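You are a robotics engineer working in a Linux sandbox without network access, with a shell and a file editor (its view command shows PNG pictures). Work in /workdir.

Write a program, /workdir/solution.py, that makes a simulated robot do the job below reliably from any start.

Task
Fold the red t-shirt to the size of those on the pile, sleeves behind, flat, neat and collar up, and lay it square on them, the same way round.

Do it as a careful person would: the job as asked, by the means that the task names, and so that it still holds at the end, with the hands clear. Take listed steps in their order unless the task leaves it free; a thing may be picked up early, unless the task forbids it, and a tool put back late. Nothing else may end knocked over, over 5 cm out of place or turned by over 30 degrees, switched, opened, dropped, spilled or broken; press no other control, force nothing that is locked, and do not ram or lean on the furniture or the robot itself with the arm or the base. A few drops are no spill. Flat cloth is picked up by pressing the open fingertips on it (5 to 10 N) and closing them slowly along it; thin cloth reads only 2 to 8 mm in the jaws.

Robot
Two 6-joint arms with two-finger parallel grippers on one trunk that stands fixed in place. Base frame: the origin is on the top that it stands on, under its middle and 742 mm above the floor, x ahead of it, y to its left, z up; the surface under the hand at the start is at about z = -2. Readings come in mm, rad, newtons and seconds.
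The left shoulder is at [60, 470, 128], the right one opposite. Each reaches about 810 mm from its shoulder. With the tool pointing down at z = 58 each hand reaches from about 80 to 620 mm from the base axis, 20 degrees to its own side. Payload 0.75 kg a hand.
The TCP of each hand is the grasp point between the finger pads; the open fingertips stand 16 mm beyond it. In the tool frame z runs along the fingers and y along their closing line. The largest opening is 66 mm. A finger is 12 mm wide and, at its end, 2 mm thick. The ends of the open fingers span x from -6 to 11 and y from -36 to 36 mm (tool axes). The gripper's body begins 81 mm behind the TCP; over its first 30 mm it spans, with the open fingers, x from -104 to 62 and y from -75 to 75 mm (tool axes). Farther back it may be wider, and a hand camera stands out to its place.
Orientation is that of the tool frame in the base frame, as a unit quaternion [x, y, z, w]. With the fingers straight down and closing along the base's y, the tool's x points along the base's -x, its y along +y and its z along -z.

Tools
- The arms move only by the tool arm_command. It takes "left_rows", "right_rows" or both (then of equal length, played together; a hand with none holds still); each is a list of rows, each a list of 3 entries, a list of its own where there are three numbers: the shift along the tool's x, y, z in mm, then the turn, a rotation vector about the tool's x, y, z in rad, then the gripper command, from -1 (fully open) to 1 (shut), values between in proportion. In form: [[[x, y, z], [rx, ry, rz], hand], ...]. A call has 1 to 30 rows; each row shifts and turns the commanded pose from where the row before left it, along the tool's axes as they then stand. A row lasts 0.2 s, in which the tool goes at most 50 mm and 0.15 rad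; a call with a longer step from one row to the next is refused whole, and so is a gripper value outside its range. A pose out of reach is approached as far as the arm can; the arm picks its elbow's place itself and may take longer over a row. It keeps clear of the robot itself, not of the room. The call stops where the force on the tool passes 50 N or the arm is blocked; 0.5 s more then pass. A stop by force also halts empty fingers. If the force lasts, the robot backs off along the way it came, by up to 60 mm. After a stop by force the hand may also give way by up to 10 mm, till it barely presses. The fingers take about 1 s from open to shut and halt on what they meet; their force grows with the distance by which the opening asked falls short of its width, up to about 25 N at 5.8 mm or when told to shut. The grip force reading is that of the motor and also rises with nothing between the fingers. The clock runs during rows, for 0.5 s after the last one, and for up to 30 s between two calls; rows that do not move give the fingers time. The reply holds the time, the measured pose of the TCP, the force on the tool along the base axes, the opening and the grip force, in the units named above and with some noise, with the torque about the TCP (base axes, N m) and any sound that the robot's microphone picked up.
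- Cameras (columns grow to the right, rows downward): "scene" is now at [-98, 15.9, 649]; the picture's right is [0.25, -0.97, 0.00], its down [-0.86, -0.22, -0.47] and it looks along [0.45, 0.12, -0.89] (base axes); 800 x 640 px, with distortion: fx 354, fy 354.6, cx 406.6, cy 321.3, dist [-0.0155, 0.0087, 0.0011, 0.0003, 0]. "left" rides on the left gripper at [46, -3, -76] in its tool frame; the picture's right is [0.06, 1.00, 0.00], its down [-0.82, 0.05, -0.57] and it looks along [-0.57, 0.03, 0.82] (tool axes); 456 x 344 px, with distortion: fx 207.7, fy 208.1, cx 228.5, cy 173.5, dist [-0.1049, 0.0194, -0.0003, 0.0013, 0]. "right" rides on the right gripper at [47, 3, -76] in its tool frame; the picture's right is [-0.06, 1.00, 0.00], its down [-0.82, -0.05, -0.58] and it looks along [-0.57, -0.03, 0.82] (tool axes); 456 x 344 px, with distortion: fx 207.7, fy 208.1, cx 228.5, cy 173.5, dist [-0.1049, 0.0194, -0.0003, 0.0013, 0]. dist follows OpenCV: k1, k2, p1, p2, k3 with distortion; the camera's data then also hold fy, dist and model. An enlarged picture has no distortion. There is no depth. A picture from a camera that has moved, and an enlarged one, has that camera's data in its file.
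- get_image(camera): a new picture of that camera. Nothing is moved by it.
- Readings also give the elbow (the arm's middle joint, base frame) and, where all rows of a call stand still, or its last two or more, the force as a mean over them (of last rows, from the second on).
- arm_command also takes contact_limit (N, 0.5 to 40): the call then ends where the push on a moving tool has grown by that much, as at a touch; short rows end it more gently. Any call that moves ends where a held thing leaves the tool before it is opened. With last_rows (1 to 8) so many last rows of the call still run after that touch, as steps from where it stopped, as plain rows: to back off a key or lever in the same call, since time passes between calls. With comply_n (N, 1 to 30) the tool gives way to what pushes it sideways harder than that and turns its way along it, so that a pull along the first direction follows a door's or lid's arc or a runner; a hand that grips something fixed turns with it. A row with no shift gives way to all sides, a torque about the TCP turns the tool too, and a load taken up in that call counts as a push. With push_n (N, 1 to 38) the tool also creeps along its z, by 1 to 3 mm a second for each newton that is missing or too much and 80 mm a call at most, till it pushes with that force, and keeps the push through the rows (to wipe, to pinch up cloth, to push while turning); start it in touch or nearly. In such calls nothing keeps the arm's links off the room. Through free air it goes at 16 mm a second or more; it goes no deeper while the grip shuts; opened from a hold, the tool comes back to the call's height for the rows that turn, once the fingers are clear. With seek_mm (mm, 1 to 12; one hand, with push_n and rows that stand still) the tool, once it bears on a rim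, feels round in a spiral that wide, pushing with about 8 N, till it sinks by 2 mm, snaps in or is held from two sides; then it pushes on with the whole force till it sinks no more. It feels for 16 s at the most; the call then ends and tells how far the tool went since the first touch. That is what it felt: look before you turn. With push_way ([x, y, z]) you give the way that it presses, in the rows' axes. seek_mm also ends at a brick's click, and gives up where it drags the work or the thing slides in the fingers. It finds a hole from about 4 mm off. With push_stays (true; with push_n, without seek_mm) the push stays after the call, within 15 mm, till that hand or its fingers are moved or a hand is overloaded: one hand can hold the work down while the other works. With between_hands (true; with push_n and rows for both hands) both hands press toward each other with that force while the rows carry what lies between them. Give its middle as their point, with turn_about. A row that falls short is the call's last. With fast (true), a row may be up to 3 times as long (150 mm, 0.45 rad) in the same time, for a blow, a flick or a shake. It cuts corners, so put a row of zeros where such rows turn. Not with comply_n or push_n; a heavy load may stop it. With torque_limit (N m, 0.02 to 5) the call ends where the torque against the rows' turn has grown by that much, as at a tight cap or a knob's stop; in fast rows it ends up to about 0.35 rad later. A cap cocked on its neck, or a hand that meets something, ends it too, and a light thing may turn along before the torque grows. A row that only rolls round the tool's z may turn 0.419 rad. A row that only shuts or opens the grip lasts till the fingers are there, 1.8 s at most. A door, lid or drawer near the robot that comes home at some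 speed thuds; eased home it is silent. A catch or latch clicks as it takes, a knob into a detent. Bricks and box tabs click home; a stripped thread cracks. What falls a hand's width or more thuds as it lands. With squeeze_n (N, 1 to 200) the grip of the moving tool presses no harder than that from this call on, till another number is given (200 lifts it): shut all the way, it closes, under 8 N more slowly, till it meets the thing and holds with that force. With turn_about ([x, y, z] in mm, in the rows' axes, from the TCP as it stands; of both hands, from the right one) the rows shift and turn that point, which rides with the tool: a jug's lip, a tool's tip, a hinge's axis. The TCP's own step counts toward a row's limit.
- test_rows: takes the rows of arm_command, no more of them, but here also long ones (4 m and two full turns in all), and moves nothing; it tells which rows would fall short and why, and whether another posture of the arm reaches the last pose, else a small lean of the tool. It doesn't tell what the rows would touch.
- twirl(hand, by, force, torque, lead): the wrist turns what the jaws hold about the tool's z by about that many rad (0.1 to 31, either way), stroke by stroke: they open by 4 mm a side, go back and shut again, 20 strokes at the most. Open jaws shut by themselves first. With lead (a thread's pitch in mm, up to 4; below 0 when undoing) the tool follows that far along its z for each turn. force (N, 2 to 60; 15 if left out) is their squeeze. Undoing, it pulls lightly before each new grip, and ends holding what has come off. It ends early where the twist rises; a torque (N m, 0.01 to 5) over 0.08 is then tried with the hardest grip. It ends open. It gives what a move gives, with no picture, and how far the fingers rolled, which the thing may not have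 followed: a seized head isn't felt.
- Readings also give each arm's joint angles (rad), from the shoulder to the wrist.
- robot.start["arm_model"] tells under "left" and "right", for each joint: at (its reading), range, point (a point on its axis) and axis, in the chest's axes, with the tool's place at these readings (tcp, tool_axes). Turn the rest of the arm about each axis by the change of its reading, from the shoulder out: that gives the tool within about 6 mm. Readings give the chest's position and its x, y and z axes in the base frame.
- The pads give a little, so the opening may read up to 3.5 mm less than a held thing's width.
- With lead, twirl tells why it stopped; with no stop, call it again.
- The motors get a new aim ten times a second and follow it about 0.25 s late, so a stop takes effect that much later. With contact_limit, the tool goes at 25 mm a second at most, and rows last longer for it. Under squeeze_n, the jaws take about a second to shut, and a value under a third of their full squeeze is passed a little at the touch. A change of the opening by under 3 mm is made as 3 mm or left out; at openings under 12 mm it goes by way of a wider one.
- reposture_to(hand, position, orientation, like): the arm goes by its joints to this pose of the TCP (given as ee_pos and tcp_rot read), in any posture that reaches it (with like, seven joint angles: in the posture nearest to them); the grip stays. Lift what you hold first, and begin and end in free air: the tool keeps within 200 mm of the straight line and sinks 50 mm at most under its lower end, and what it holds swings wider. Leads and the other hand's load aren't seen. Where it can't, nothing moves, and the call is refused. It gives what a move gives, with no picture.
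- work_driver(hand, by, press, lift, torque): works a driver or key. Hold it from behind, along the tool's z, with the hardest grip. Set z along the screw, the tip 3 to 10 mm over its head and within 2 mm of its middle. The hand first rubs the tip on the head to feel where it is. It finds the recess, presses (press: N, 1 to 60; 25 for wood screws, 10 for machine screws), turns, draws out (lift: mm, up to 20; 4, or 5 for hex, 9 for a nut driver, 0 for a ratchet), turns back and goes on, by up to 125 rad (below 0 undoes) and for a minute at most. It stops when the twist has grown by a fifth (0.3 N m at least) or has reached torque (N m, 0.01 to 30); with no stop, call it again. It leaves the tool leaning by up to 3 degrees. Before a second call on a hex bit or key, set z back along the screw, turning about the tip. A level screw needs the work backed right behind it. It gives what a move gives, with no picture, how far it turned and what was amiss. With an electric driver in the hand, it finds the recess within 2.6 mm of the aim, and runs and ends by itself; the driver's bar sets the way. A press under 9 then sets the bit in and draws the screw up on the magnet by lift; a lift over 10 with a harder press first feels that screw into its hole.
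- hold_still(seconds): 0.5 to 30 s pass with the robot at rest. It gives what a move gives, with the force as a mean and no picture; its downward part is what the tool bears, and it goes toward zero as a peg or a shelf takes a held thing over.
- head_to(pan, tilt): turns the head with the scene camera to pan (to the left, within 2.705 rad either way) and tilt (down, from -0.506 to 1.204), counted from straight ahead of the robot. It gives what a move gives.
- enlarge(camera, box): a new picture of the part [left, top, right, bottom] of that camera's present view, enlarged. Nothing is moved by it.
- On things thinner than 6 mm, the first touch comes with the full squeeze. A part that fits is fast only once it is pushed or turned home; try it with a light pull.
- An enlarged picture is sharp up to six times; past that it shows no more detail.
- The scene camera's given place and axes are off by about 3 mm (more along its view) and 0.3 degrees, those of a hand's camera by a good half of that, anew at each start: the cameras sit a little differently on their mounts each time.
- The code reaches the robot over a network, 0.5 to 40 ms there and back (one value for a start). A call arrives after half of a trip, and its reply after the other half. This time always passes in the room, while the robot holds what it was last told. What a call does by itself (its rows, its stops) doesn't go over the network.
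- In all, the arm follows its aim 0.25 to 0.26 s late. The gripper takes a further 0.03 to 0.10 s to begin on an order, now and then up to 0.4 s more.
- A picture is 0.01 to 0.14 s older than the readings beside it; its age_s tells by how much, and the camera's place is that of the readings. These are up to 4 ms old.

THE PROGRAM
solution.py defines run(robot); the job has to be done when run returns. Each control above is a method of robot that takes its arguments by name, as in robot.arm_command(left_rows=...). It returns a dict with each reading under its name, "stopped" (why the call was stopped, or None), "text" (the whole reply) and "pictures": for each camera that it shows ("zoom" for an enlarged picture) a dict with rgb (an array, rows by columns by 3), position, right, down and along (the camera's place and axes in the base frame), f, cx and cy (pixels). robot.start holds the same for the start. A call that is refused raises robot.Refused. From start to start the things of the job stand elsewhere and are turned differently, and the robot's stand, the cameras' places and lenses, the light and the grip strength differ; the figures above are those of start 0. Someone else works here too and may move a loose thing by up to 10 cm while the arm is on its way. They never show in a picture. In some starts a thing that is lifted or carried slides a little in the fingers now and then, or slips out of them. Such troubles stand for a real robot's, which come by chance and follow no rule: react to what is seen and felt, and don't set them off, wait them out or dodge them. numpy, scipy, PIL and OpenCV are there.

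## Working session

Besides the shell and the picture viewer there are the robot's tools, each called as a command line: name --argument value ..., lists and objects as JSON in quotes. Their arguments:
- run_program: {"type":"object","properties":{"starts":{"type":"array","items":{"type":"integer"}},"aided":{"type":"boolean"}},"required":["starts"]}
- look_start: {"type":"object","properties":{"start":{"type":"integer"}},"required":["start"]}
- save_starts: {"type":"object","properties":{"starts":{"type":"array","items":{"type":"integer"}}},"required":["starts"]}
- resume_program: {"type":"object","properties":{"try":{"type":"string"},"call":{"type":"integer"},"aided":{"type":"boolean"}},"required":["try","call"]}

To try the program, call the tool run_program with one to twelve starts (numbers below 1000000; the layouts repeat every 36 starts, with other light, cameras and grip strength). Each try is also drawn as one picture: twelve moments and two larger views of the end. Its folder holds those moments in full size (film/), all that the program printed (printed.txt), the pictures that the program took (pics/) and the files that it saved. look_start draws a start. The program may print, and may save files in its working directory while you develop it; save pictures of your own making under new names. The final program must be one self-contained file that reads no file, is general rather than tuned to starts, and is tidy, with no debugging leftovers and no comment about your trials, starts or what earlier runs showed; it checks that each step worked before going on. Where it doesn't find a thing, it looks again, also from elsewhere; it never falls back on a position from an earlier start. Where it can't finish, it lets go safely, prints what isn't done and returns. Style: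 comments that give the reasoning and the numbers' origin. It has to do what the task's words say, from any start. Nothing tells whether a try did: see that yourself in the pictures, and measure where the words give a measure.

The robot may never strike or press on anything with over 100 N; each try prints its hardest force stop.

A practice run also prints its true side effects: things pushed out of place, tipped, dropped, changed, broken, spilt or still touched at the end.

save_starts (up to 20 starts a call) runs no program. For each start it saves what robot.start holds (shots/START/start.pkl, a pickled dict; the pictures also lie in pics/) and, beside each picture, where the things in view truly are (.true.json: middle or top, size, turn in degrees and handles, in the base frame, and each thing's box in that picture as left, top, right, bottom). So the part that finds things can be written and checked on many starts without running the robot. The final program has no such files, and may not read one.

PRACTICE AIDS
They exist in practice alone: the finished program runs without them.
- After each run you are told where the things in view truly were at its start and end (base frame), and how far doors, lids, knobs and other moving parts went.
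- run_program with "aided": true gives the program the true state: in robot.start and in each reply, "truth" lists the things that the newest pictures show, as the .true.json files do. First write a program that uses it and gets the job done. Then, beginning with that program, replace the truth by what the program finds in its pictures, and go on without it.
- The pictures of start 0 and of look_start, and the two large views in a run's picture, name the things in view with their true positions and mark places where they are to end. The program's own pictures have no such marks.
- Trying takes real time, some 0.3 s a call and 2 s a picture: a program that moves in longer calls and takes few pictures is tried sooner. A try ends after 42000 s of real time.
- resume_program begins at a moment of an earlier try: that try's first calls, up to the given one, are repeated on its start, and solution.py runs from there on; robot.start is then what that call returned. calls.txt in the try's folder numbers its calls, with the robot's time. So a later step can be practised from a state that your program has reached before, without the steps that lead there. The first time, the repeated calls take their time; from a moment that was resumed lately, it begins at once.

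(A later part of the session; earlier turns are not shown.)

View /workdir/v/m.png

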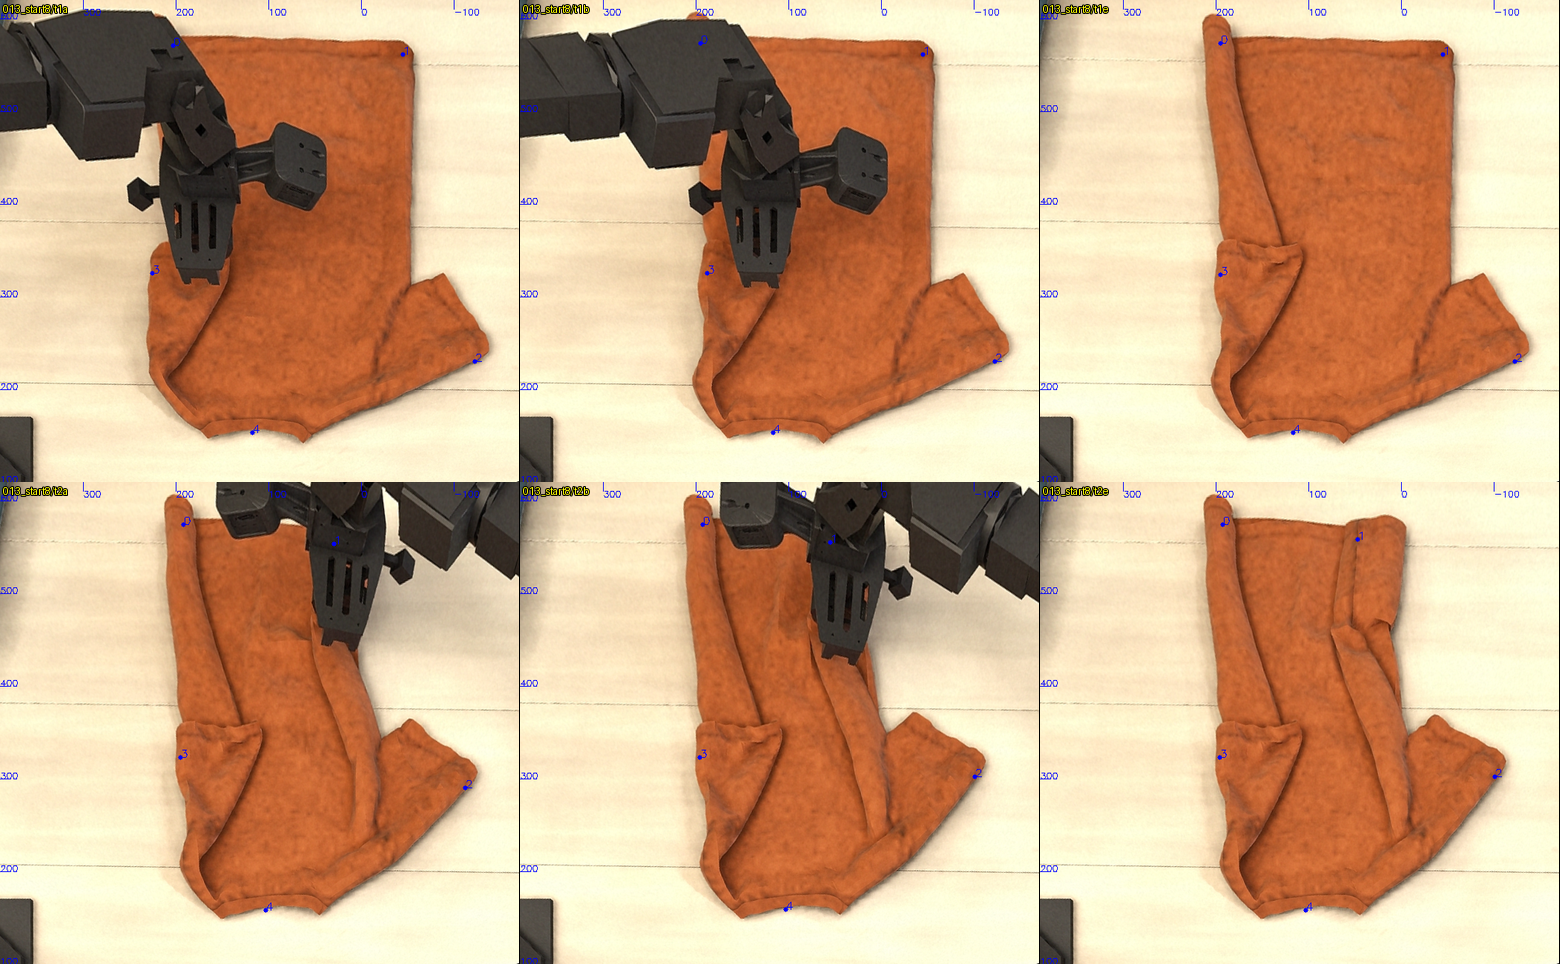

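```bash
cd /workdir && cat dev/lib.py && cat solution.py && ls runs
```

```text
import numpy as np, time, cv2, pickle, json
from scipy.spatial.transform import Rotation as Rot, Slerp
from PIL import Image
np.set_printoptions(precision=1, suppress=True, linewidth=200)
A=lambda *a: np.array(a[0] if len(a)==1 else a, float)
SH={'left':A(60,470,128),'right':A(60,-470,128)}
DOWN=np.diag([-1.,1.,-1.])
def Rz(a): return Rot.from_rotvec([0,0,a]).as_matrix()
def unit(v): v=np.asarray(v,float); return v/max(np.linalg.norm(v),1e-9)
def ori(yaw=0., tilt=0., toward=0.):
    """yaw: heading of tool -x ; tilt: fingers lean toward heading `toward`"""
    ax=A(np.sin(toward),-np.cos(toward),0)
    return Rot.from_rotvec(ax*tilt).as_matrix()@Rz(yaw)@DOWN
def heading(h,p): d=np.asarray(p)[:2]-SH[h][:2]; return np.arctan2(d[1],d[0])
def need_tilt(h,p,lim=585.):
    d=np.hypot(*(np.asarray(p)[:2]-SH[h][:2]))
    for t in np.radians(np.arange(0,121,1.)):
        if np.hypot(d-200*np.sin(t),p[2]+200*np.cos(t)-128)<=lim: return t
    return None
def auto(h,p,yaw=None,mint=0.):
    hd=heading(h,p); t=need_tilt(h,p)
    if t is None: print('UNREACHABLE',h,p); t=np.radians(70)
    return ori(hd if yaw is None else yaw,max(t,mint),hd)
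def project(pic,P):
    P=np.atleast_2d(P)-pic['position']; x=P@pic['right']; y=P@pic['down']; z=P@pic['along']
    x,y=x/z,y/z
    if 'dist' in pic:
        k1,k2,p1,p2,k3=pic['dist']; r2=x*x+y*y; s=1+k1*r2+k2*r2**2+k3*r2**3
        x,y=x*s+2*p1*x*y+p2*(r2+2*x*x), y*s+p1*(r2+2*y*y)+2*p2*x*y
    return np.c_[pic['f']*x+pic['cx'],pic.get('fy',pic['f'])*y+pic['cy']]
def rays(pic,uv):
    uv=np.atleast_2d(np.asarray(uv,float))
    K=A([[pic['f'],0,pic['cx']],[0,pic.get('fy',pic['f']),pic['cy']],[0,0,1]])
    n=cv2.undistortPoints(uv[:,None],K,np.asarray(pic.get('dist',np.zeros(5)),float))[:,0]
    return n[:,:1]*pic['right']+n[:,1:]*pic['down']+pic['along']
def on_plane(pic,uv,z):
    d=rays(pic,uv); return pic['position']+d*((z-pic['position'][2])/d[:,2:])
def topview(pic,x0=0,x1=750,y0=-450,y1=550,z=0.,s=1.):
    xs=np.arange(x1,x0,-s); ys=np.arange(y1,y0,-s)
    X,Y=np.meshgrid(xs,ys,indexing='ij')
    uv=project(pic,np.c_[X.ravel(),Y.ravel(),np.full(X.size,z)]).astype(np.float32).reshape(*X.shape,2)
    return cv2.remap(pic['rgb'],uv[...,0],uv[...,1],cv2.INTER_LINEAR)
class Bot:
    def __init__(s,robot):
        s.rb=robot; s.r=dict(robot.start); s.t0=time.time(); s.n=0
        if 'left_ee_pos' not in s.r: s.upd(robot.hold_still(seconds=0.5))
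        s.g={h:(1. if s.r[h+'_opening']<12 else 1-2*s.r[h+'_opening']/66) for h in SH}
        s.g={h:float(np.clip(v,-1,1)) for h,v in s.g.items()}
        s.scene=None; s.cmd={h:(s.pos(h),s.rot(h)) for h in SH}
    def upd(s,r):
        s.r.update(r); return r
    def pos(s,h): return A(s.r[h+'_ee_pos'])
    def rot(s,h): return Rot.from_quat(s.r[h+'_tcp_rot']).as_matrix()
    def say(s,tag=''):
        print(f"[{time.time()-s.t0:5.0f} {s.r['time']:5.1f}] {tag}",*[f"| {h[0]} {s.pos(h)} F{A(s.r[h+'_contact_force'])} o{s.r[h+'_opening']} g{s.r[h+'_grip_force']}" for h in SH], s.r.get('stopped') or '',flush=True)
    def truth(s):
        for t in s.r.get('truth',[]):
            if t['name']=='red t-shirt':
                print('   T',{k:(np.array(v).astype(int).tolist() if k!='lies_open' else v) for k,v in t.items() if k not in('name','box','corners')},flush=True); return t
    def note(s,r):
        ex=[l for l in r['text'].split('\n') if not any(l.startswith(x) for x in('time','left_','right_','chest','head','left joints','right joints','stops so far')) and 'changed by as much' not in l]
        if ex: print('   >>',[e[:200] for e in ex])
        return ex
    def path(s,way,step=48.,turn=0.145,**kw):
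        """way: {hand:[(p,R,g),...]} equal number of legs"""
        hs=list(way); cur=dict(s.cmd); rows={h:[] for h in hs}; trace={h:[cur[h]] for h in hs}; g0=dict(s.g)
        for i in range(len(way[hs[0]])):
            n=1; tg={}
            for h in hs:
                w=way[h][i]; p=cur[h][0] if w[0] is None else A(w[0]); R=cur[h][1] if len(w)<2 or w[1] is None else w[1]
                g=s.g[h] if len(w)<3 or w[2] is None else w[2]
                rv=Rot.from_matrix(cur[h][1].T@R).as_rotvec(); tg[h]=(p,R,g,rv)
                st=step[i] if np.ndim(step) else step
                n=max(n,int(np.ceil(np.linalg.norm(p-cur[h][0])/st-1e-6)),int(np.ceil(np.linalg.norm(rv)/turn)))
            for h in hs:
                p,R,g,rv=tg[h]; d=(p-cur[h][0])/n; Rc=cur[h][1]; dR=Rot.from_rotvec(rv/n).as_matrix()
                for k in range(n):
                    rows[h].append([(Rc.T@d).tolist(),(rv/n).tolist(),float(g)]); Rc=Rc@dR; trace[h].append((cur[h][0]+d*(k+1),Rc))
                cur[h]=(p,R); s.g[h]=g
        N=len(rows[hs[0]])
        for a in range(0,N,30):
            r=s.upd(s.rb.arm_command(**{h+'_rows':rows[h][a:a+30] for h in hs},**kw)); ex=s.note(r)
            for h in hs: s.cmd[h]=trace[h][min(a+30,N)]
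            if r['stopped']:
                import re
                m=re.search(r'row (\d+)',r['stopped']); k=a+int(m.group(1)) if m else a+1
                for h in hs:
                    if 'changed by as much' in r['stopped']:
                        p0,p1=trace[h][k-1][0],trace[h][k][0]; u=unit(p1-p0)
                        s.cmd[h]=(p0+u*((s.pos(h)-p0)@u),trace[h][k][1])
                    else: s.cmd[h]=(s.pos(h),s.rot(h))
                break
        for h in hs:
            if np.linalg.norm(s.cmd[h][0]-s.pos(h))>32: print('   resync',h,s.cmd[h][0],s.pos(h)); s.cmd[h]=(s.pos(h),s.rot(h))
        return r
    def go(s,h,p,R=None,g=None,**kw): return s.path({h:[(p,R,g)]},**kw)
    def still(s,gs,**kw):
        """gs {hand:[g,...]}"""
        r=s.upd(s.rb.arm_command(**{h+'_rows':[[[0,0,0],[0,0,0],float(g)] for g in v] for h,v in gs.items()},**kw))
        for h,v in gs.items(): s.g[h]=float(v[-1])
        ex=[l for l in r['text'].split('\n') if not any(l.startswith(x) for x in('time','left_','right_','chest','head','left joints','right joints'))]
        if ex: print('   >>',ex)
        return r
    def pic(s,cam='scene'):
        r=s.rb.get_image(camera=cam); s.r['truth']=r.get('truth',[]); p=r['pictures'][cam]
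        if cam=='scene': s.scene=p
        return p
    def zoom(s,box,cam='scene'):
        r=s.rb.enlarge(camera=cam,box=[int(b) for b in box]); s.r['truth']=r.get('truth',[]); return r['pictures']['zoom']
    def zoom_at(s,P,pad=10):
        uv=project(s.scene or s.pic(),P); b=np.r_[uv.min(0)-pad,uv.max(0)+pad]; b=np.clip(b,0,[800,640,800,640])
        return s.zoom(b)
    def head(s,pan,tilt): s.upd(s.rb.head_to(pan=pan,tilt=tilt)); s.scene=None
    def save(s,name,rgb): Image.fromarray(rgb).save(name+'.png')
def gopen(mm): return 1-2*mm/66.
def table_shot(b,name,x0=50,x1=680,y0=-200,y1=450):
    z=b.zoom_at([[x,y,0] for x in(x0,x1) for y in(y0,y1)],0)
    tv=topview(z,x0,x1,y0,y1,s=0.8).copy()
    t=b.truth()
    pickle.dump((z,t),open(name+'.pkl','wb'))
    for x in range(100,x1,100): cv2.putText(tv,str(x),(0,int((x1-x)/.8)),0,.4,(0,0,255)); cv2.line(tv,(0,int((x1-x)/.8)),(12,int((x1-x)/.8)),(0,0,255))
    for y in range(-400,y1,100): cv2.putText(tv,str(y),(int((y1-y)/.8),20),0,.4,(0,0,255)); cv2.line(tv,(int((y1-y)/.8),0),(int((y1-y)/.8),12),(0,0,255))
    if t:
        for i,c in enumerate(t['own_corners']+[t['neck']]): 
            q=(int((y1-c[1])/.8),int((x1-c[0])/.8)); cv2.circle(tv,q,3,(0,0,255),-1); cv2.putText(tv,str(i),q,0,.5,(0,0,255))
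    b.save(name,tv); return z,t
def ik(h,p,R):
    """heading, upper-arm lean, elbow bend, forearm roll, wrist pitch, tool roll (right-arm signs)"""
    w=np.asarray(p)-199.7*R[:,2]-SH[h]; q1=np.arctan2(w[1],w[0]); r=np.hypot(w[0],w[1]); d=np.hypot(r,w[2])
    a,c=305.9,300.
    if d>=a+c: return None
    lean=np.arctan2(r,w[2])-np.arccos((a*a+d*d-c*c)/(2*a*d)); bend=np.pi-np.arccos((a*a+c*c-d*d)/(2*a*c))
    F=Rot.from_euler('ZY',[q1,lean+bend]).as_matrix()
    q4,q5,q6=Rot.from_matrix(F.T@R).as_euler('ZYZ')
    return A(q1,lean-0.196,bend+0.196,q4,q5,q6)

import os
def start_no(): return int(os.getcwd().split('start')[-1])
def ok(h,p,R):
    q=ik(h,p,R)
    if q is None: return False
    roll=(q[5]+np.pi)%(2*np.pi)-np.pi
    return q[2]>0.62 and q[2]<3.0 and q[4]<2.1 and -1.7<q[1]<1.2
def auto(h,p,yaw=None,mint=0.):
    hd=heading(h,p)
    for t in np.arange(mint,2.0,0.02):
        R=ori(hd if yaw is None else yaw,t,hd)
        if ok(h,p,R): return R
    print('UNREACHABLE',h,p); return ori(hd if yaw is None else yaw,1.0,hd)
def tcp_for(h,tip,yaw,mint=0.):
    tip=A(tip); R=auto(h,tip+[0,0,16],yaw,mint); R=auto(h,tip-16*R[:,2],yaw,mint); return tip-16*R[:,2],R
def legs(b,way,yaws,mint=0.,seg=90.,**kw):
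    """way {h:[tip,...]}; tilt follows"""
    hs=list(way); out={h:[] for h in hs}; cur={h:b.cmd[h][0]+16*b.cmd[h][1][:,2] for h in hs}
    for i in range(len(way[hs[0]])):
        n=max(1,max(int(np.ceil(np.linalg.norm(A(way[h][i])-cur[h])/seg)) for h in hs))
        for h in hs:
            for k in range(n): out[h].append(tcp_for(h,cur[h]+(A(way[h][i])-cur[h])*(k+1)/n,yaws[h],mint))
            cur[h]=A(way[h][i])
    return b.path(out,**kw)
def press_depth(h,p): return 2+1.1*(np.linalg.norm((A(p)-SH[h])[:2])/200)**2
def pinch(b,pts,yaws,zt,opening=40,hover=45,mint=0.,high=140,**kw):
    hs=list(pts); w={}
    for h in hs:
        p,R=tcp_for(h,[*pts[h][:2],zt+hover],yaws[h],mint); ph,Rh=tcp_for(h,[*pts[h][:2],zt+high],yaws[h],mint)
        w[h]=[(ph,Rh,gopen(opening)),(p,R)]
    b.path(w); 
    left=list(hs)
    for it in range(6):
        r=b.path({h:[(b.cmd[h][0]*[1,1,0]+[0,0,zt],)] for h in left},step=5,contact_limit=5)
        if not r['stopped']: break
        left=[h for h in left if h+' hand' not in r['stopped']]
        if not left: break
    b.say('touch')
    b.path({h:[(b.cmd[h][0]-[0,0,press_depth(h,b.cmd[h][0])],),(None,None,1)] for h in hs},**kw); b.say('shut')
def park(b,hs=('left','right')):
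    b.path({h:[(b.cmd[h][0]+[0,0,90],auto(h,b.cmd[h][0]+[0,0,90],yaw_of(b.cmd[h][1]))),((230,470 if h=='left' else -470,260),ori(0))] for h in hs})
def yaw_of(R):
    z=R[:,2]; ax=np.cross(z,[0,0,-1]); s=np.linalg.norm(ax)
    Q=Rot.from_rotvec(ax/s*np.arctan2(s,-z[2])).as_matrix()@R if s>1e-6 else R
    return np.arctan2(-Q[1,0],-Q[0,0])
import sys
def quiet(): sys.stdout=open('log.txt','w',buffering=1)
def fold_over(b,h,src,dst,yaw,zt,zend=18,opening=32,rise=0.36,yaw2=None,mint=0.):
    src=A(src[0],src[1],zt); dst=A(dst[0],dst[1],zt)
    pinch(b,{h:src},{h:yaw},zt,opening=opening,hover=30,high=90,mint=mint)
    L=np.linalg.norm(dst-src); w=[]
    for a in np.linspace(0,np.pi,8)[1:]:
        f=(1-np.cos(a))/2
        w.append(tcp_for(h,src+(dst-src)*f+[0,0,np.sin(a)*L*rise+zend*f+10*(1-f)],yaw if yaw2 is None else yaw+(yaw2-yaw)*f,mint))
    p,R=w[-1]
    w+=[(p,R,gopen(25)),(p-R[:,2]*70,R)]
    b.path({h:w},step=30); b.say('folded')

def wrap_yaw(y,ref):
    return ref+(y-ref+np.pi/2)%np.pi-np.pi/2
def closing_yaw(c,ref): return wrap_yaw(np.arctan2(c[1],c[0])-np.pi/2,ref)
def stage1(b,yc=120,**kw):
    b.head(0.25,0.95); b.pic(); t=b.truth(); c=A(t['centre']); oc=A(t['own_corners']); zt=oc[0,2]-1
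    d=oc[3]-oc[2]; a=np.arctan2(d[1],d[0])-np.radians(53.7); P=lambda x,y: c+Rz(a)@A(x,y,0)
    pts={'left':P(44,108),'right':P(-53,-71)}; W=410
    yaws={'left':a+np.radians(-30),'right':a+np.radians(80)}
    pinch(b,pts,yaws,zt,opening=34,mint=0.2,**kw)
    xa,xb=150,500; yaws={'left':-1.3,'right':1.3}
    legs(b,{'left':[pts['left']+[0,0,120],(xa+70,yc+W/2,420)],'right':[pts['right']+[0,0,120],(xa+70,yc-W/2,420)]},yaws); b.say('up')
    b.zoom_at([(220,yc+300,450),(220,yc-300,450),(220,yc,0)]); b.truth()
    legs(b,{'left':[(xa,yc+W/2,370),(xb,yc+W/2,20)],'right':[(xa,yc-W/2,370),(xb,yc-W/2,20)]},yaws); b.say('laid')
    b.still({'left':[0],'right':[0]}); park(b)
    return zt
import sys; sys.path.insert(0,'/workdir/dev')
from lib import *
def shot(b,n): return table_shot(b,n,100,620,-170,390)
def run(robot):
    quiet(); b=Bot(robot); zt=-5
    o=A(147,113,zt); u=A(1,-.022,0); v=A(.022,1,0); P=lambda a,c,z=0: o+a*u+c*v+[0,0,z]
    def carry(h,a0,c0,a1,cs,yaw,tag):
        pinch(b,{h:P(a0,c0)},{h:yaw},zt,opening=30,hover=30,high=90,squeeze_n=24)
        c1=cs[0]; L=abs(c1-c0); w=[]
        for a in np.linspace(0,np.pi,8)[1:]:
            f=(1-np.cos(a))/2; w.append(tcp_for(h,P(a0+(a1-a0)*f,c0+(c1-c0)*f,np.sin(a)*L*.33+22*f+10*(1-f)),yaw))
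        b.path({h:w},step=30); b.say('c'); shot(b,tag+'a')
        for i,c in enumerate(cs[1:]):
            b.path({h:[tcp_for(h,P(a1,c,18),yaw)]},step=20); b.say('c'); shot(b,tag+'bcd'[i])
        p,R=b.cmd[h]; b.path({h:[(p,R,gopen(25)),(p-R[:,2]*70,R)]}); park(b,[h]); shot(b,tag+'e')
    carry('left',168,190,172,[40,5],-1.59,'t1')
    carry('right',300,-146,300,[-60,-35],1.55,'t2')
003_start0
004_start0
005_start0
006_start1
006_start12
006_start2
006_start5
007_start1
007_start12
007_start2
008_start8
009_start0
009_start11
009_start19
009_start29
009_start6
009_start7
010_start11
011_start11
012_start1
012_start10
012_start12
012_start13
012_start15
012_start16
012_start2
012_start3
012_start4
012_start5
012_start8
012_start9
013_start8
```

View /workdir/start0/pics/000_scene.png

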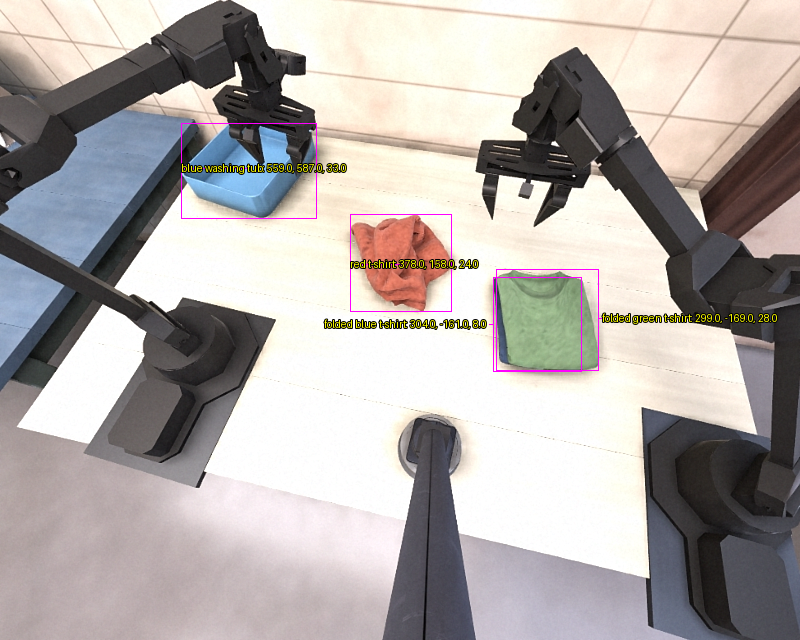

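```bash
cd /workdir && ls runs/013_start8 && cat runs/013_start8/calls.txt | tail -50 && cat dev/mont.py && python dev/mont.py 3 420 runs/013_start8/t1a.png runs/013_start8/t1b.png runs/013_start8/t1e.png runs/013_start8/t2a.png runs/013_start8/t2b.png runs/013_start8/t2e.png
```

```text
calls.txt
film
film.png
log.txt
pics
printed.txt
solution.py
t1a.pkl
t1a.png
t1b.pkl
t1b.png
t1e.pkl
t1e.png
t2a.pkl
t2a.png
t2b.pkl
t2b.png
t2e.pkl
t2e.png
1 1.1 s head_to
2 1.1 s get_image
3 3.7 s arm_command
4 6.6 s arm_command
5 7.9 s arm_command
6 10.7 s arm_command
7 14.9 s arm_command
8 14.9 s enlarge
9 18.5 s arm_command
10 19.6 s arm_command
11 22.7 s arm_command
12 22.7 s enlarge
13 26.6 s arm_command
14 28.8 s arm_command
15 30.5 s arm_command
16 32.9 s arm_command
17 33.0 s get_image
18 33.0 s get_image
19 36.4 s arm_command
20 36.4 s enlarge
21 40.8 s arm_command
22 41.9 s arm_command
23 45.2 s arm_command
24 45.2 s enlarge
25 48.4 s arm_command
26 50.6 s arm_command
27 53.1 s arm_command
28 55.8 s arm_command
29 55.8 s get_image
30 55.8 s enlarge
31 57.1 s arm_command
32 57.1 s enlarge
33 59.1 s arm_command
34 62.2 s arm_command
35 62.2 s enlarge
36 65.6 s arm_command
37 67.9 s arm_command
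38 70.3 s arm_command
39 72.4 s arm_command
40 72.5 s enlarge
41 73.7 s arm_command
42 73.7 s enlarge
43 75.3 s arm_command
44 78.7 s arm_command
45 78.7 s enlarge
import sys,glob,os
from PIL import Image, ImageDraw
def mont(files,out,cols=3,w=600):
    ims=[Image.open(f).convert('RGB') for f in files]
    h=max(int(w*i.height/i.width) for i in ims); h=min(h,int(w*1.0))
    rows=(len(ims)+cols-1)//cols
    W=Image.new('RGB',(cols*w,rows*h))
    for k,(f,i) in enumerate(zip(files,ims)):
        s=min(w/i.width,h/i.height); i=i.resize((int(i.width*s),int(i.height*s)),Image.LANCZOS)
        ImageDraw.Draw(i).text((3,3),'/'.join(f.split('/')[-3:]).replace('pics/','').replace('runs/','')[:-4],fill=(255,255,0),stroke_width=1,stroke_fill=(0,0,0))
        W.paste(i,((k%cols)*w,(k//cols)*h))
    W.save(out)
if __name__=='__main__':
    cols,w=int(sys.argv[1]),int(sys.argv[2])
    fs=[f for f in sys.argv[3:] if '/000_' not in f]
    mont(fs,'/workdir/v/m.png',cols,w); print(len(fs))
6
```

View /workdir/v/m.png

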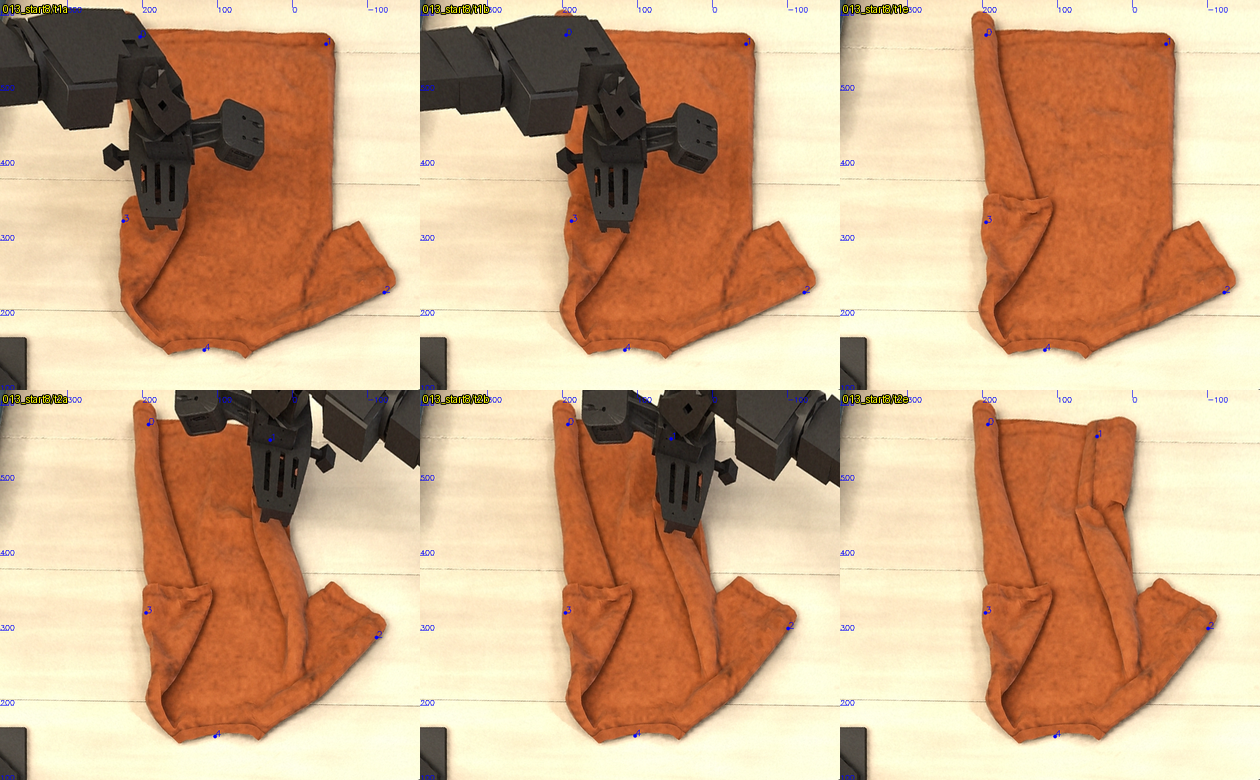

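```bash
cd /workdir && ls runs/012_*/t*.png runs/009_*/t*.png runs/010_*/t*.png && cat runs/012_start8/solution.py && python dev/mont.py 6 250 runs/012_*/t1.png runs/009_*/t*.png
```

```text
runs/009_start0/t1.png
runs/009_start11/t1.png
runs/009_start19/t1.png
runs/009_start29/t1.png
runs/009_start6/t1.png
runs/009_start7/t1.png
runs/010_start11/t1.png
runs/012_start1/t1.png
runs/012_start10/t1.png
runs/012_start10/t2.png
runs/012_start12/t1.png
runs/012_start13/t1.png
runs/012_start15/t1.png
runs/012_start16/t1.png
runs/012_start16/t2.png
runs/012_start2/t1.png
runs/012_start3/t1.png
runs/012_start3/t2.png
runs/012_start4/t1.png
runs/012_start5/t1.png
runs/012_start8/t1.png
runs/012_start8/t2.png
runs/012_start9/t1.png
import sys; sys.path.insert(0,'/workdir/dev')
from lib import *
def run(robot):
    quiet(); b=Bot(robot); s=start_no(); k=[1,2,3,4,5,8,9,10,12,13,15,16].index(s)
    kw={'squeeze_n':24} if k%3!=0 else {}
    zt=stage1(b,**kw); z,t=table_shot(b,'t1')
    oc=A(t['own_corners'])[:2,:2]; oc=oc[np.argsort(-oc[:,1])]; hd=unit(oc[0]-oc[1]); ax=A(hd[1],-hd[0])
    if t['lies_open']<.45: return
    v=k%4; pts={}; yaws={}
    for h,c,inw in(('left',oc[0],-hd),('right',oc[1],hd)):
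        da,di,cl,op,inner=[(10,16,hd,30,31),(5,14,ax,30,20),(16,16,ax-inw,30,28),(7,7,ax+inw,34,22)][v]
        pts[h]=A(*(c+ax*da+inw*di),0); yaws[h]=closing_yaw(cl,-1. if h=='left' else 1.) if v else closing_yaw(cl,0)
        if v==3: yaws[h]=closing_yaw(cl,0)
        if v==2: yaws[h]=closing_yaw(cl,0)
    pinch(b,pts,yaws,zt,opening=op,hover=30,**kw); b.pic('left'); b.pic('right')
    yc=110; W=312-2*inner+8; rot=np.arctan2(hd[1],hd[0])-np.pi/2
    yaws={h:y-rot for h,y in yaws.items()}
    legs(b,{'left':[pts['left']+[20,0,120],(200,yc+W/2,490)],'right':[pts['right']+[20,0,120],(200,yc-W/2,490)]},yaws); b.say('up')
    b.zoom_at([(200,yc+300,500),(200,yc-300,500),(200,yc,0)]); b.truth()
    xa,xb=120,540
    legs(b,{'left':[(xa,yc+W/2,430),(xb-20,yc+W/2,25),(xb,yc+W/2,0)],'right':[(xa,yc-W/2,430),(xb-20,yc-W/2,25),(xb,yc-W/2,0)]},yaws); b.say('laid')
    b.still({'left':[0],'right':[0]}); park(b); b.say('end')
    table_shot(b,'t2')
18
```

View /workdir/v/m.png

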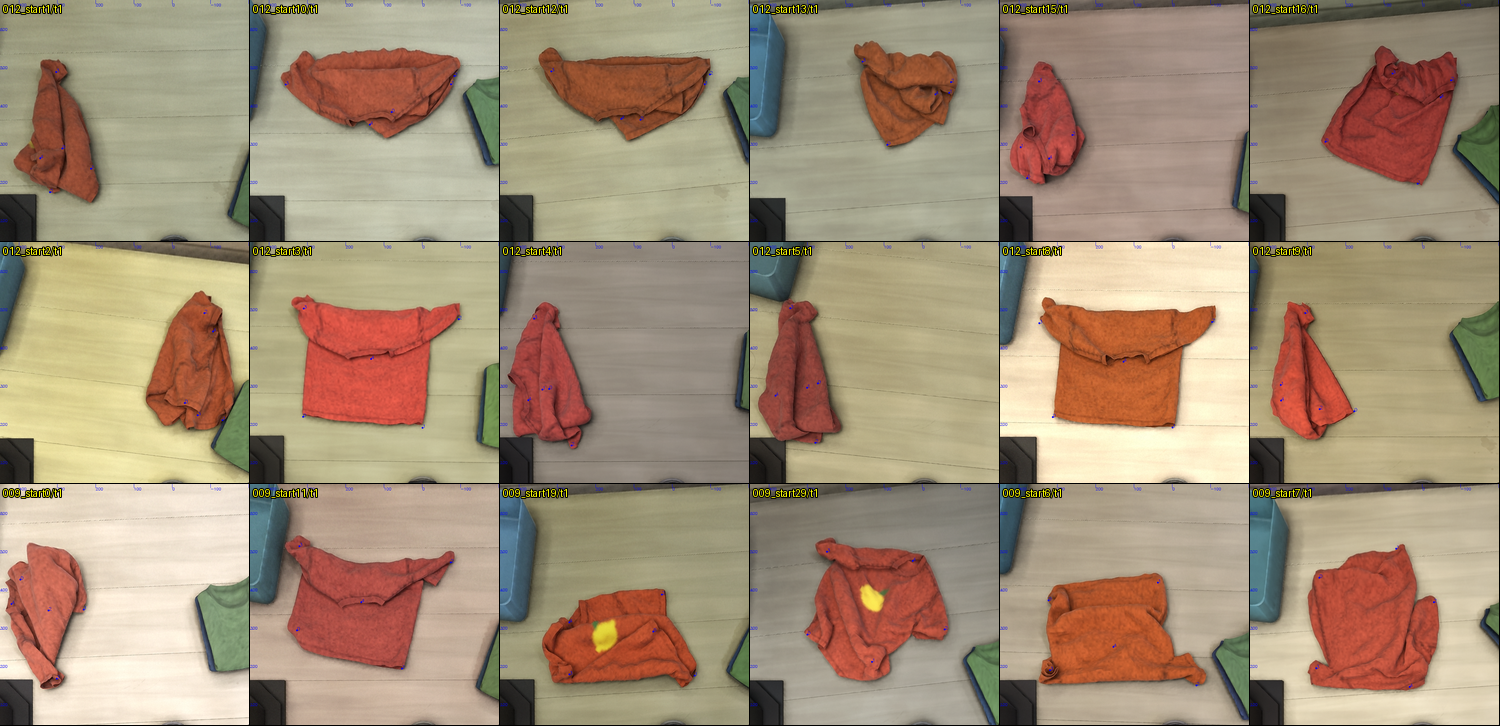

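```bash
cd /workdir && python - <<'E'
import json,glob,pickle,numpy as np,cv2
s=pickle.load(open('shots/0/start.pkl','rb'))
print([ (j['range']) for j in s['arm_model']['left']['joints']] if 'joints' in s['arm_model']['left'] else s['arm_model']['left'])
print([ (j['range']) for j in s['arm_model']['right']['joints']] if 'joints' in s['arm_model']['right'] else '')
f=glob.glob('shots/0/pics/*scene*.true.json')[0]; print(open(f).read()[:2500])
E
```

```text
{'at': [0.33615, -0.1124, 0.0, 1.70135, -0.00087, 1.56748, 0.33353], 'range': [[-3.05433, 3.05433], [-1.81514, 1.22173], [0.0, 0.0], [0.03491, 3.10669], [-3.05433, 3.05433], [-1.8326, 2.19911], [-3.05433, 3.05433]], 'point': [[60.0, 470.0, -48.0], [60.0, 470.0, 0.0], [60.0, 470.0, 0.0], [84.1, 461.6, 304.8], [272.9, 395.6, 301.2], [367.3, 362.7, 299.4], [365.8, 363.3, 194.6]], 'axis': [[0.0, 0.0, -1.0], [0.3298, 0.9441, 0.0], [0.0, 0.0, 0.0], [0.3298, 0.9441, 0.0], [-0.9439, 0.3297, 0.0182], [0.3298, 0.944, 0.0009], [0.0138, -0.0057, 0.9999]], 'slides': [False, False, False, False, False, False, False], 'tcp': [364.6, 363.8, 99.7], 'tool_axes': [[-0.9999, 0.0018, 0.013], [0.0019, 1.0, 0.0057], [-0.013, 0.0057, -0.9999]]}

{"time_s": 0.0, "things": [{"name": "red t-shirt", "centre": [378.0, 158.0, 24.0], "corners": [[263.0, 152.0, 6.0], [383.0, 41.0, 3.0], [473.0, 127.0, 29.0], [428.0, 283.0, 5.0]], "top_z": 71.0, "own_corners": [[377.0, 177.0, -1.0], [336.0, 125.0, -1.0], [310.0, 92.0, 3.0], [423.0, 246.0, -1.0]], "lies_open": 0.24, "neck": [270.0, 118.0, -1.0], "box": [350, 214, 451, 311]}, {"name": "folded green t-shirt", "centre": [299.0, -169.0, 28.0], "corners": [[173.0, -126.0, 28.0], [203.0, -263.0, 28.0], [406.0, -241.0, 34.0], [366.0, -60.0, 35.0]], "top_z": 38.0, "box": [496, 269, 598, 370]}, {"name": "folded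 blue t-shirt", "centre": [304.0, -161.0, 8.0], "corners": [[180.0, -113.0, 11.0], [204.0, -251.0, 10.0], [406.0, -239.0, 14.0], [375.0, -56.0, 15.0]], "top_z": 18.0, "box": [493, 277, 581, 371]}, {"name": "blue washing tub", "centre": [559.0, 587.0, 33.0], "size": [270.0, 220.0, 70.0], "yaw": -7.0, "tilt": 0, "foot_top_z": [-2.0, 68.0], "box": [181, 123, 316, 218]}]}
```

```bash
cd /workdir && cat > dev/place.py <<'E'
import json,glob,numpy as np,cv2
T=np.array([(0,51),(8,60),(105,243),(187,198),(172,158),(430,157)],float); T=np.r_[T,T[::-1]*[1,-1]]
def ras(P):
    m=np.zeros((300,500),np.uint8); cv2.fillPoly(m,[np.round(np.c_[(P[:,1]+1000)/4,(P[:,0]+200)/4]).astype(np.int32)],1); return m
for s in range(36):
    th={t['name']:t for t in json.load(open(glob.glob(f'shots/{s}/pics/*scene*.true.json')[0]))['things']}
    g=np.array(th['folded green t-shirt']['corners'])[:,:2]; b=np.array(th['folded blue t-shirt']['corners'])[:,:2]
    ob=ras(cv2.convexHull(np.r_[g,b].astype(np.float32))[:,0])
    t=th.get('blue washing tub'); tub=np.zeros_like(ob)
    if t:
        a=np.radians(t['yaw']); R=np.array([[np.cos(a),-np.sin(a)],[np.sin(a),np.cos(a)]])
        tub=ras(np.array([(-135,-110),(135,-110),(135,110),(-135,110)])@R.T+t['centre'][:2])
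    dp=cv2.distanceTransform(1-ob,cv2.DIST_L2,5)*4; dt=cv2.distanceTransform(1-tub,cv2.DIST_L2,5)*4
    okk=[]
    for yc in range(-100,260,10):
        m=ras(T+[95,yc])>0
        if dp[m].min()>15 and dt[m].min()>10: okk.append(yc)
    print(s,'pile',np.array(th['folded green t-shirt']['centre'][:2]).astype(int),'tub',t and np.array(t['centre'][:2]).astype(int),t and t['yaw'],'heap',np.array(th['red t-shirt']['centre'][:2]).astype(int),'yc',okk[:1],okk[-1:])
E
python dev/place.py
```

```text
0 pile [ 299 -169] tub [559 587] -7.0 heap [378 158] yc [160] [250]
1 pile [ 168 -260] tub None None heap [306 163] yc [90] [250]
2 pile [ 182 -225] tub [531 521] -17.0 heap [217  54] yc [130] [240]
3 pile [ 232 -246] tub None None heap [376 121] yc [100] [250]
4 pile [ 328 -272] tub None None heap [405 105] yc [70] [250]
5 pile [ 446 -407] tub None None heap [417   3] yc [-100] [250]
6 pile [ 182 -222] tub [595 509] -12.0 heap [276  62] yc [150] [240]
7 pile [ 302 -283] tub [461 469] -6.0 heap [239  70] yc [50] [180]
8 pile [ 306 -364] tub None None heap [311   8] yc [-50] [250]
9 pile [ 385 -195] tub [521 553] -10.0 heap [322  54] yc [110] [250]
10 pile [ 361 -219] tub [504 533] -10.0 heap [269 110] yc [80] [240]
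11 pile [ 203 -258] tub [517 478] -10.0 heap [290  65] yc [100] [190]
12 pile [ 370 -252] tub [469 632] -4.0 heap [244 178] yc [50] [250]
13 pile [ 345 -336] tub [468 481] -6.0 heap [193  46] yc [0] [190]
14 pile [ 242 -192] tub [444 598] -8.0 heap [193 150] yc [170] [250]
15 pile [ 213 -263] tub [458 554] -8.0 heap [221  42] yc [90] [250]
16 pile [ 272 -209] tub [411 602] -5.0 heap [125 138] yc [150] [250]
17 pile [ 344 -420] tub None None heap [357  84] yc [-90] [250]
18 pile [  96 -234] tub [428 585] -7.0 heap [209 167] yc [90] [250]
19 pile [ 223 -266] tub [461 475] -7.0 heap [195  25] yc [110] [180]
20 pile [ 326 -415] tub [516 401] -14.0 heap [213 -23] yc [-70] [110]
21 pile [ 252 -213] tub None None heap [410 114] yc [150] [250]
22 pile [ 264 -243] tub [522 472] -16.0 heap [191  75] yc [90] [180]
23 pile [ 160 -261] tub [628 490] -16.0 heap [313  13] yc [80] [230]
24 pile [ 392 -374] tub None None heap [449  64] yc [-70] [250]
25 pile [ 282 -297] tub [452 538] -11.0 heap [220 123] yc [70] [240]
26 pile [ 321 -345] tub None None heap [293   5] yc [10] [250]
27 pile [ 363 -328] tub [558 472] -11.0 heap [286 -16] yc [-10] [190]
28 pile [ 384 -338] tub None None heap [273  72] yc [-40] [250]
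29 pile [ 167 -230] tub [441 589] -4.0 heap [295  83] yc [150] [250]
30 pile [ 294 -336] tub None None heap [335 -59] yc [-10] [250]
31 pile [ 344 -530] tub None None heap [ 393 -136] yc [-100] [250]
32 pile [ 272 -286] tub None None heap [359 110] yc [50] [250]
33 pile [ 424 -422] tub [558 392] -6.0 heap [ 358 -104] yc [-100] [110]
34 pile [ 212 -276] tub None None heap [377  25] yc [90] [250]
35 pile [ 312 -356] tub [425 482] -4.0 heap [216  45] yc [-50] [170]/workdir/dev/place.py:13: RuntimeWarning: overflow encountered in multiply
  dp=cv2.distanceTransform(1-ob,cv2.DIST_L2,5)*4; dt=cv2.distanceTransform(1-tub,cv2.DIST_L2,5)*4
```

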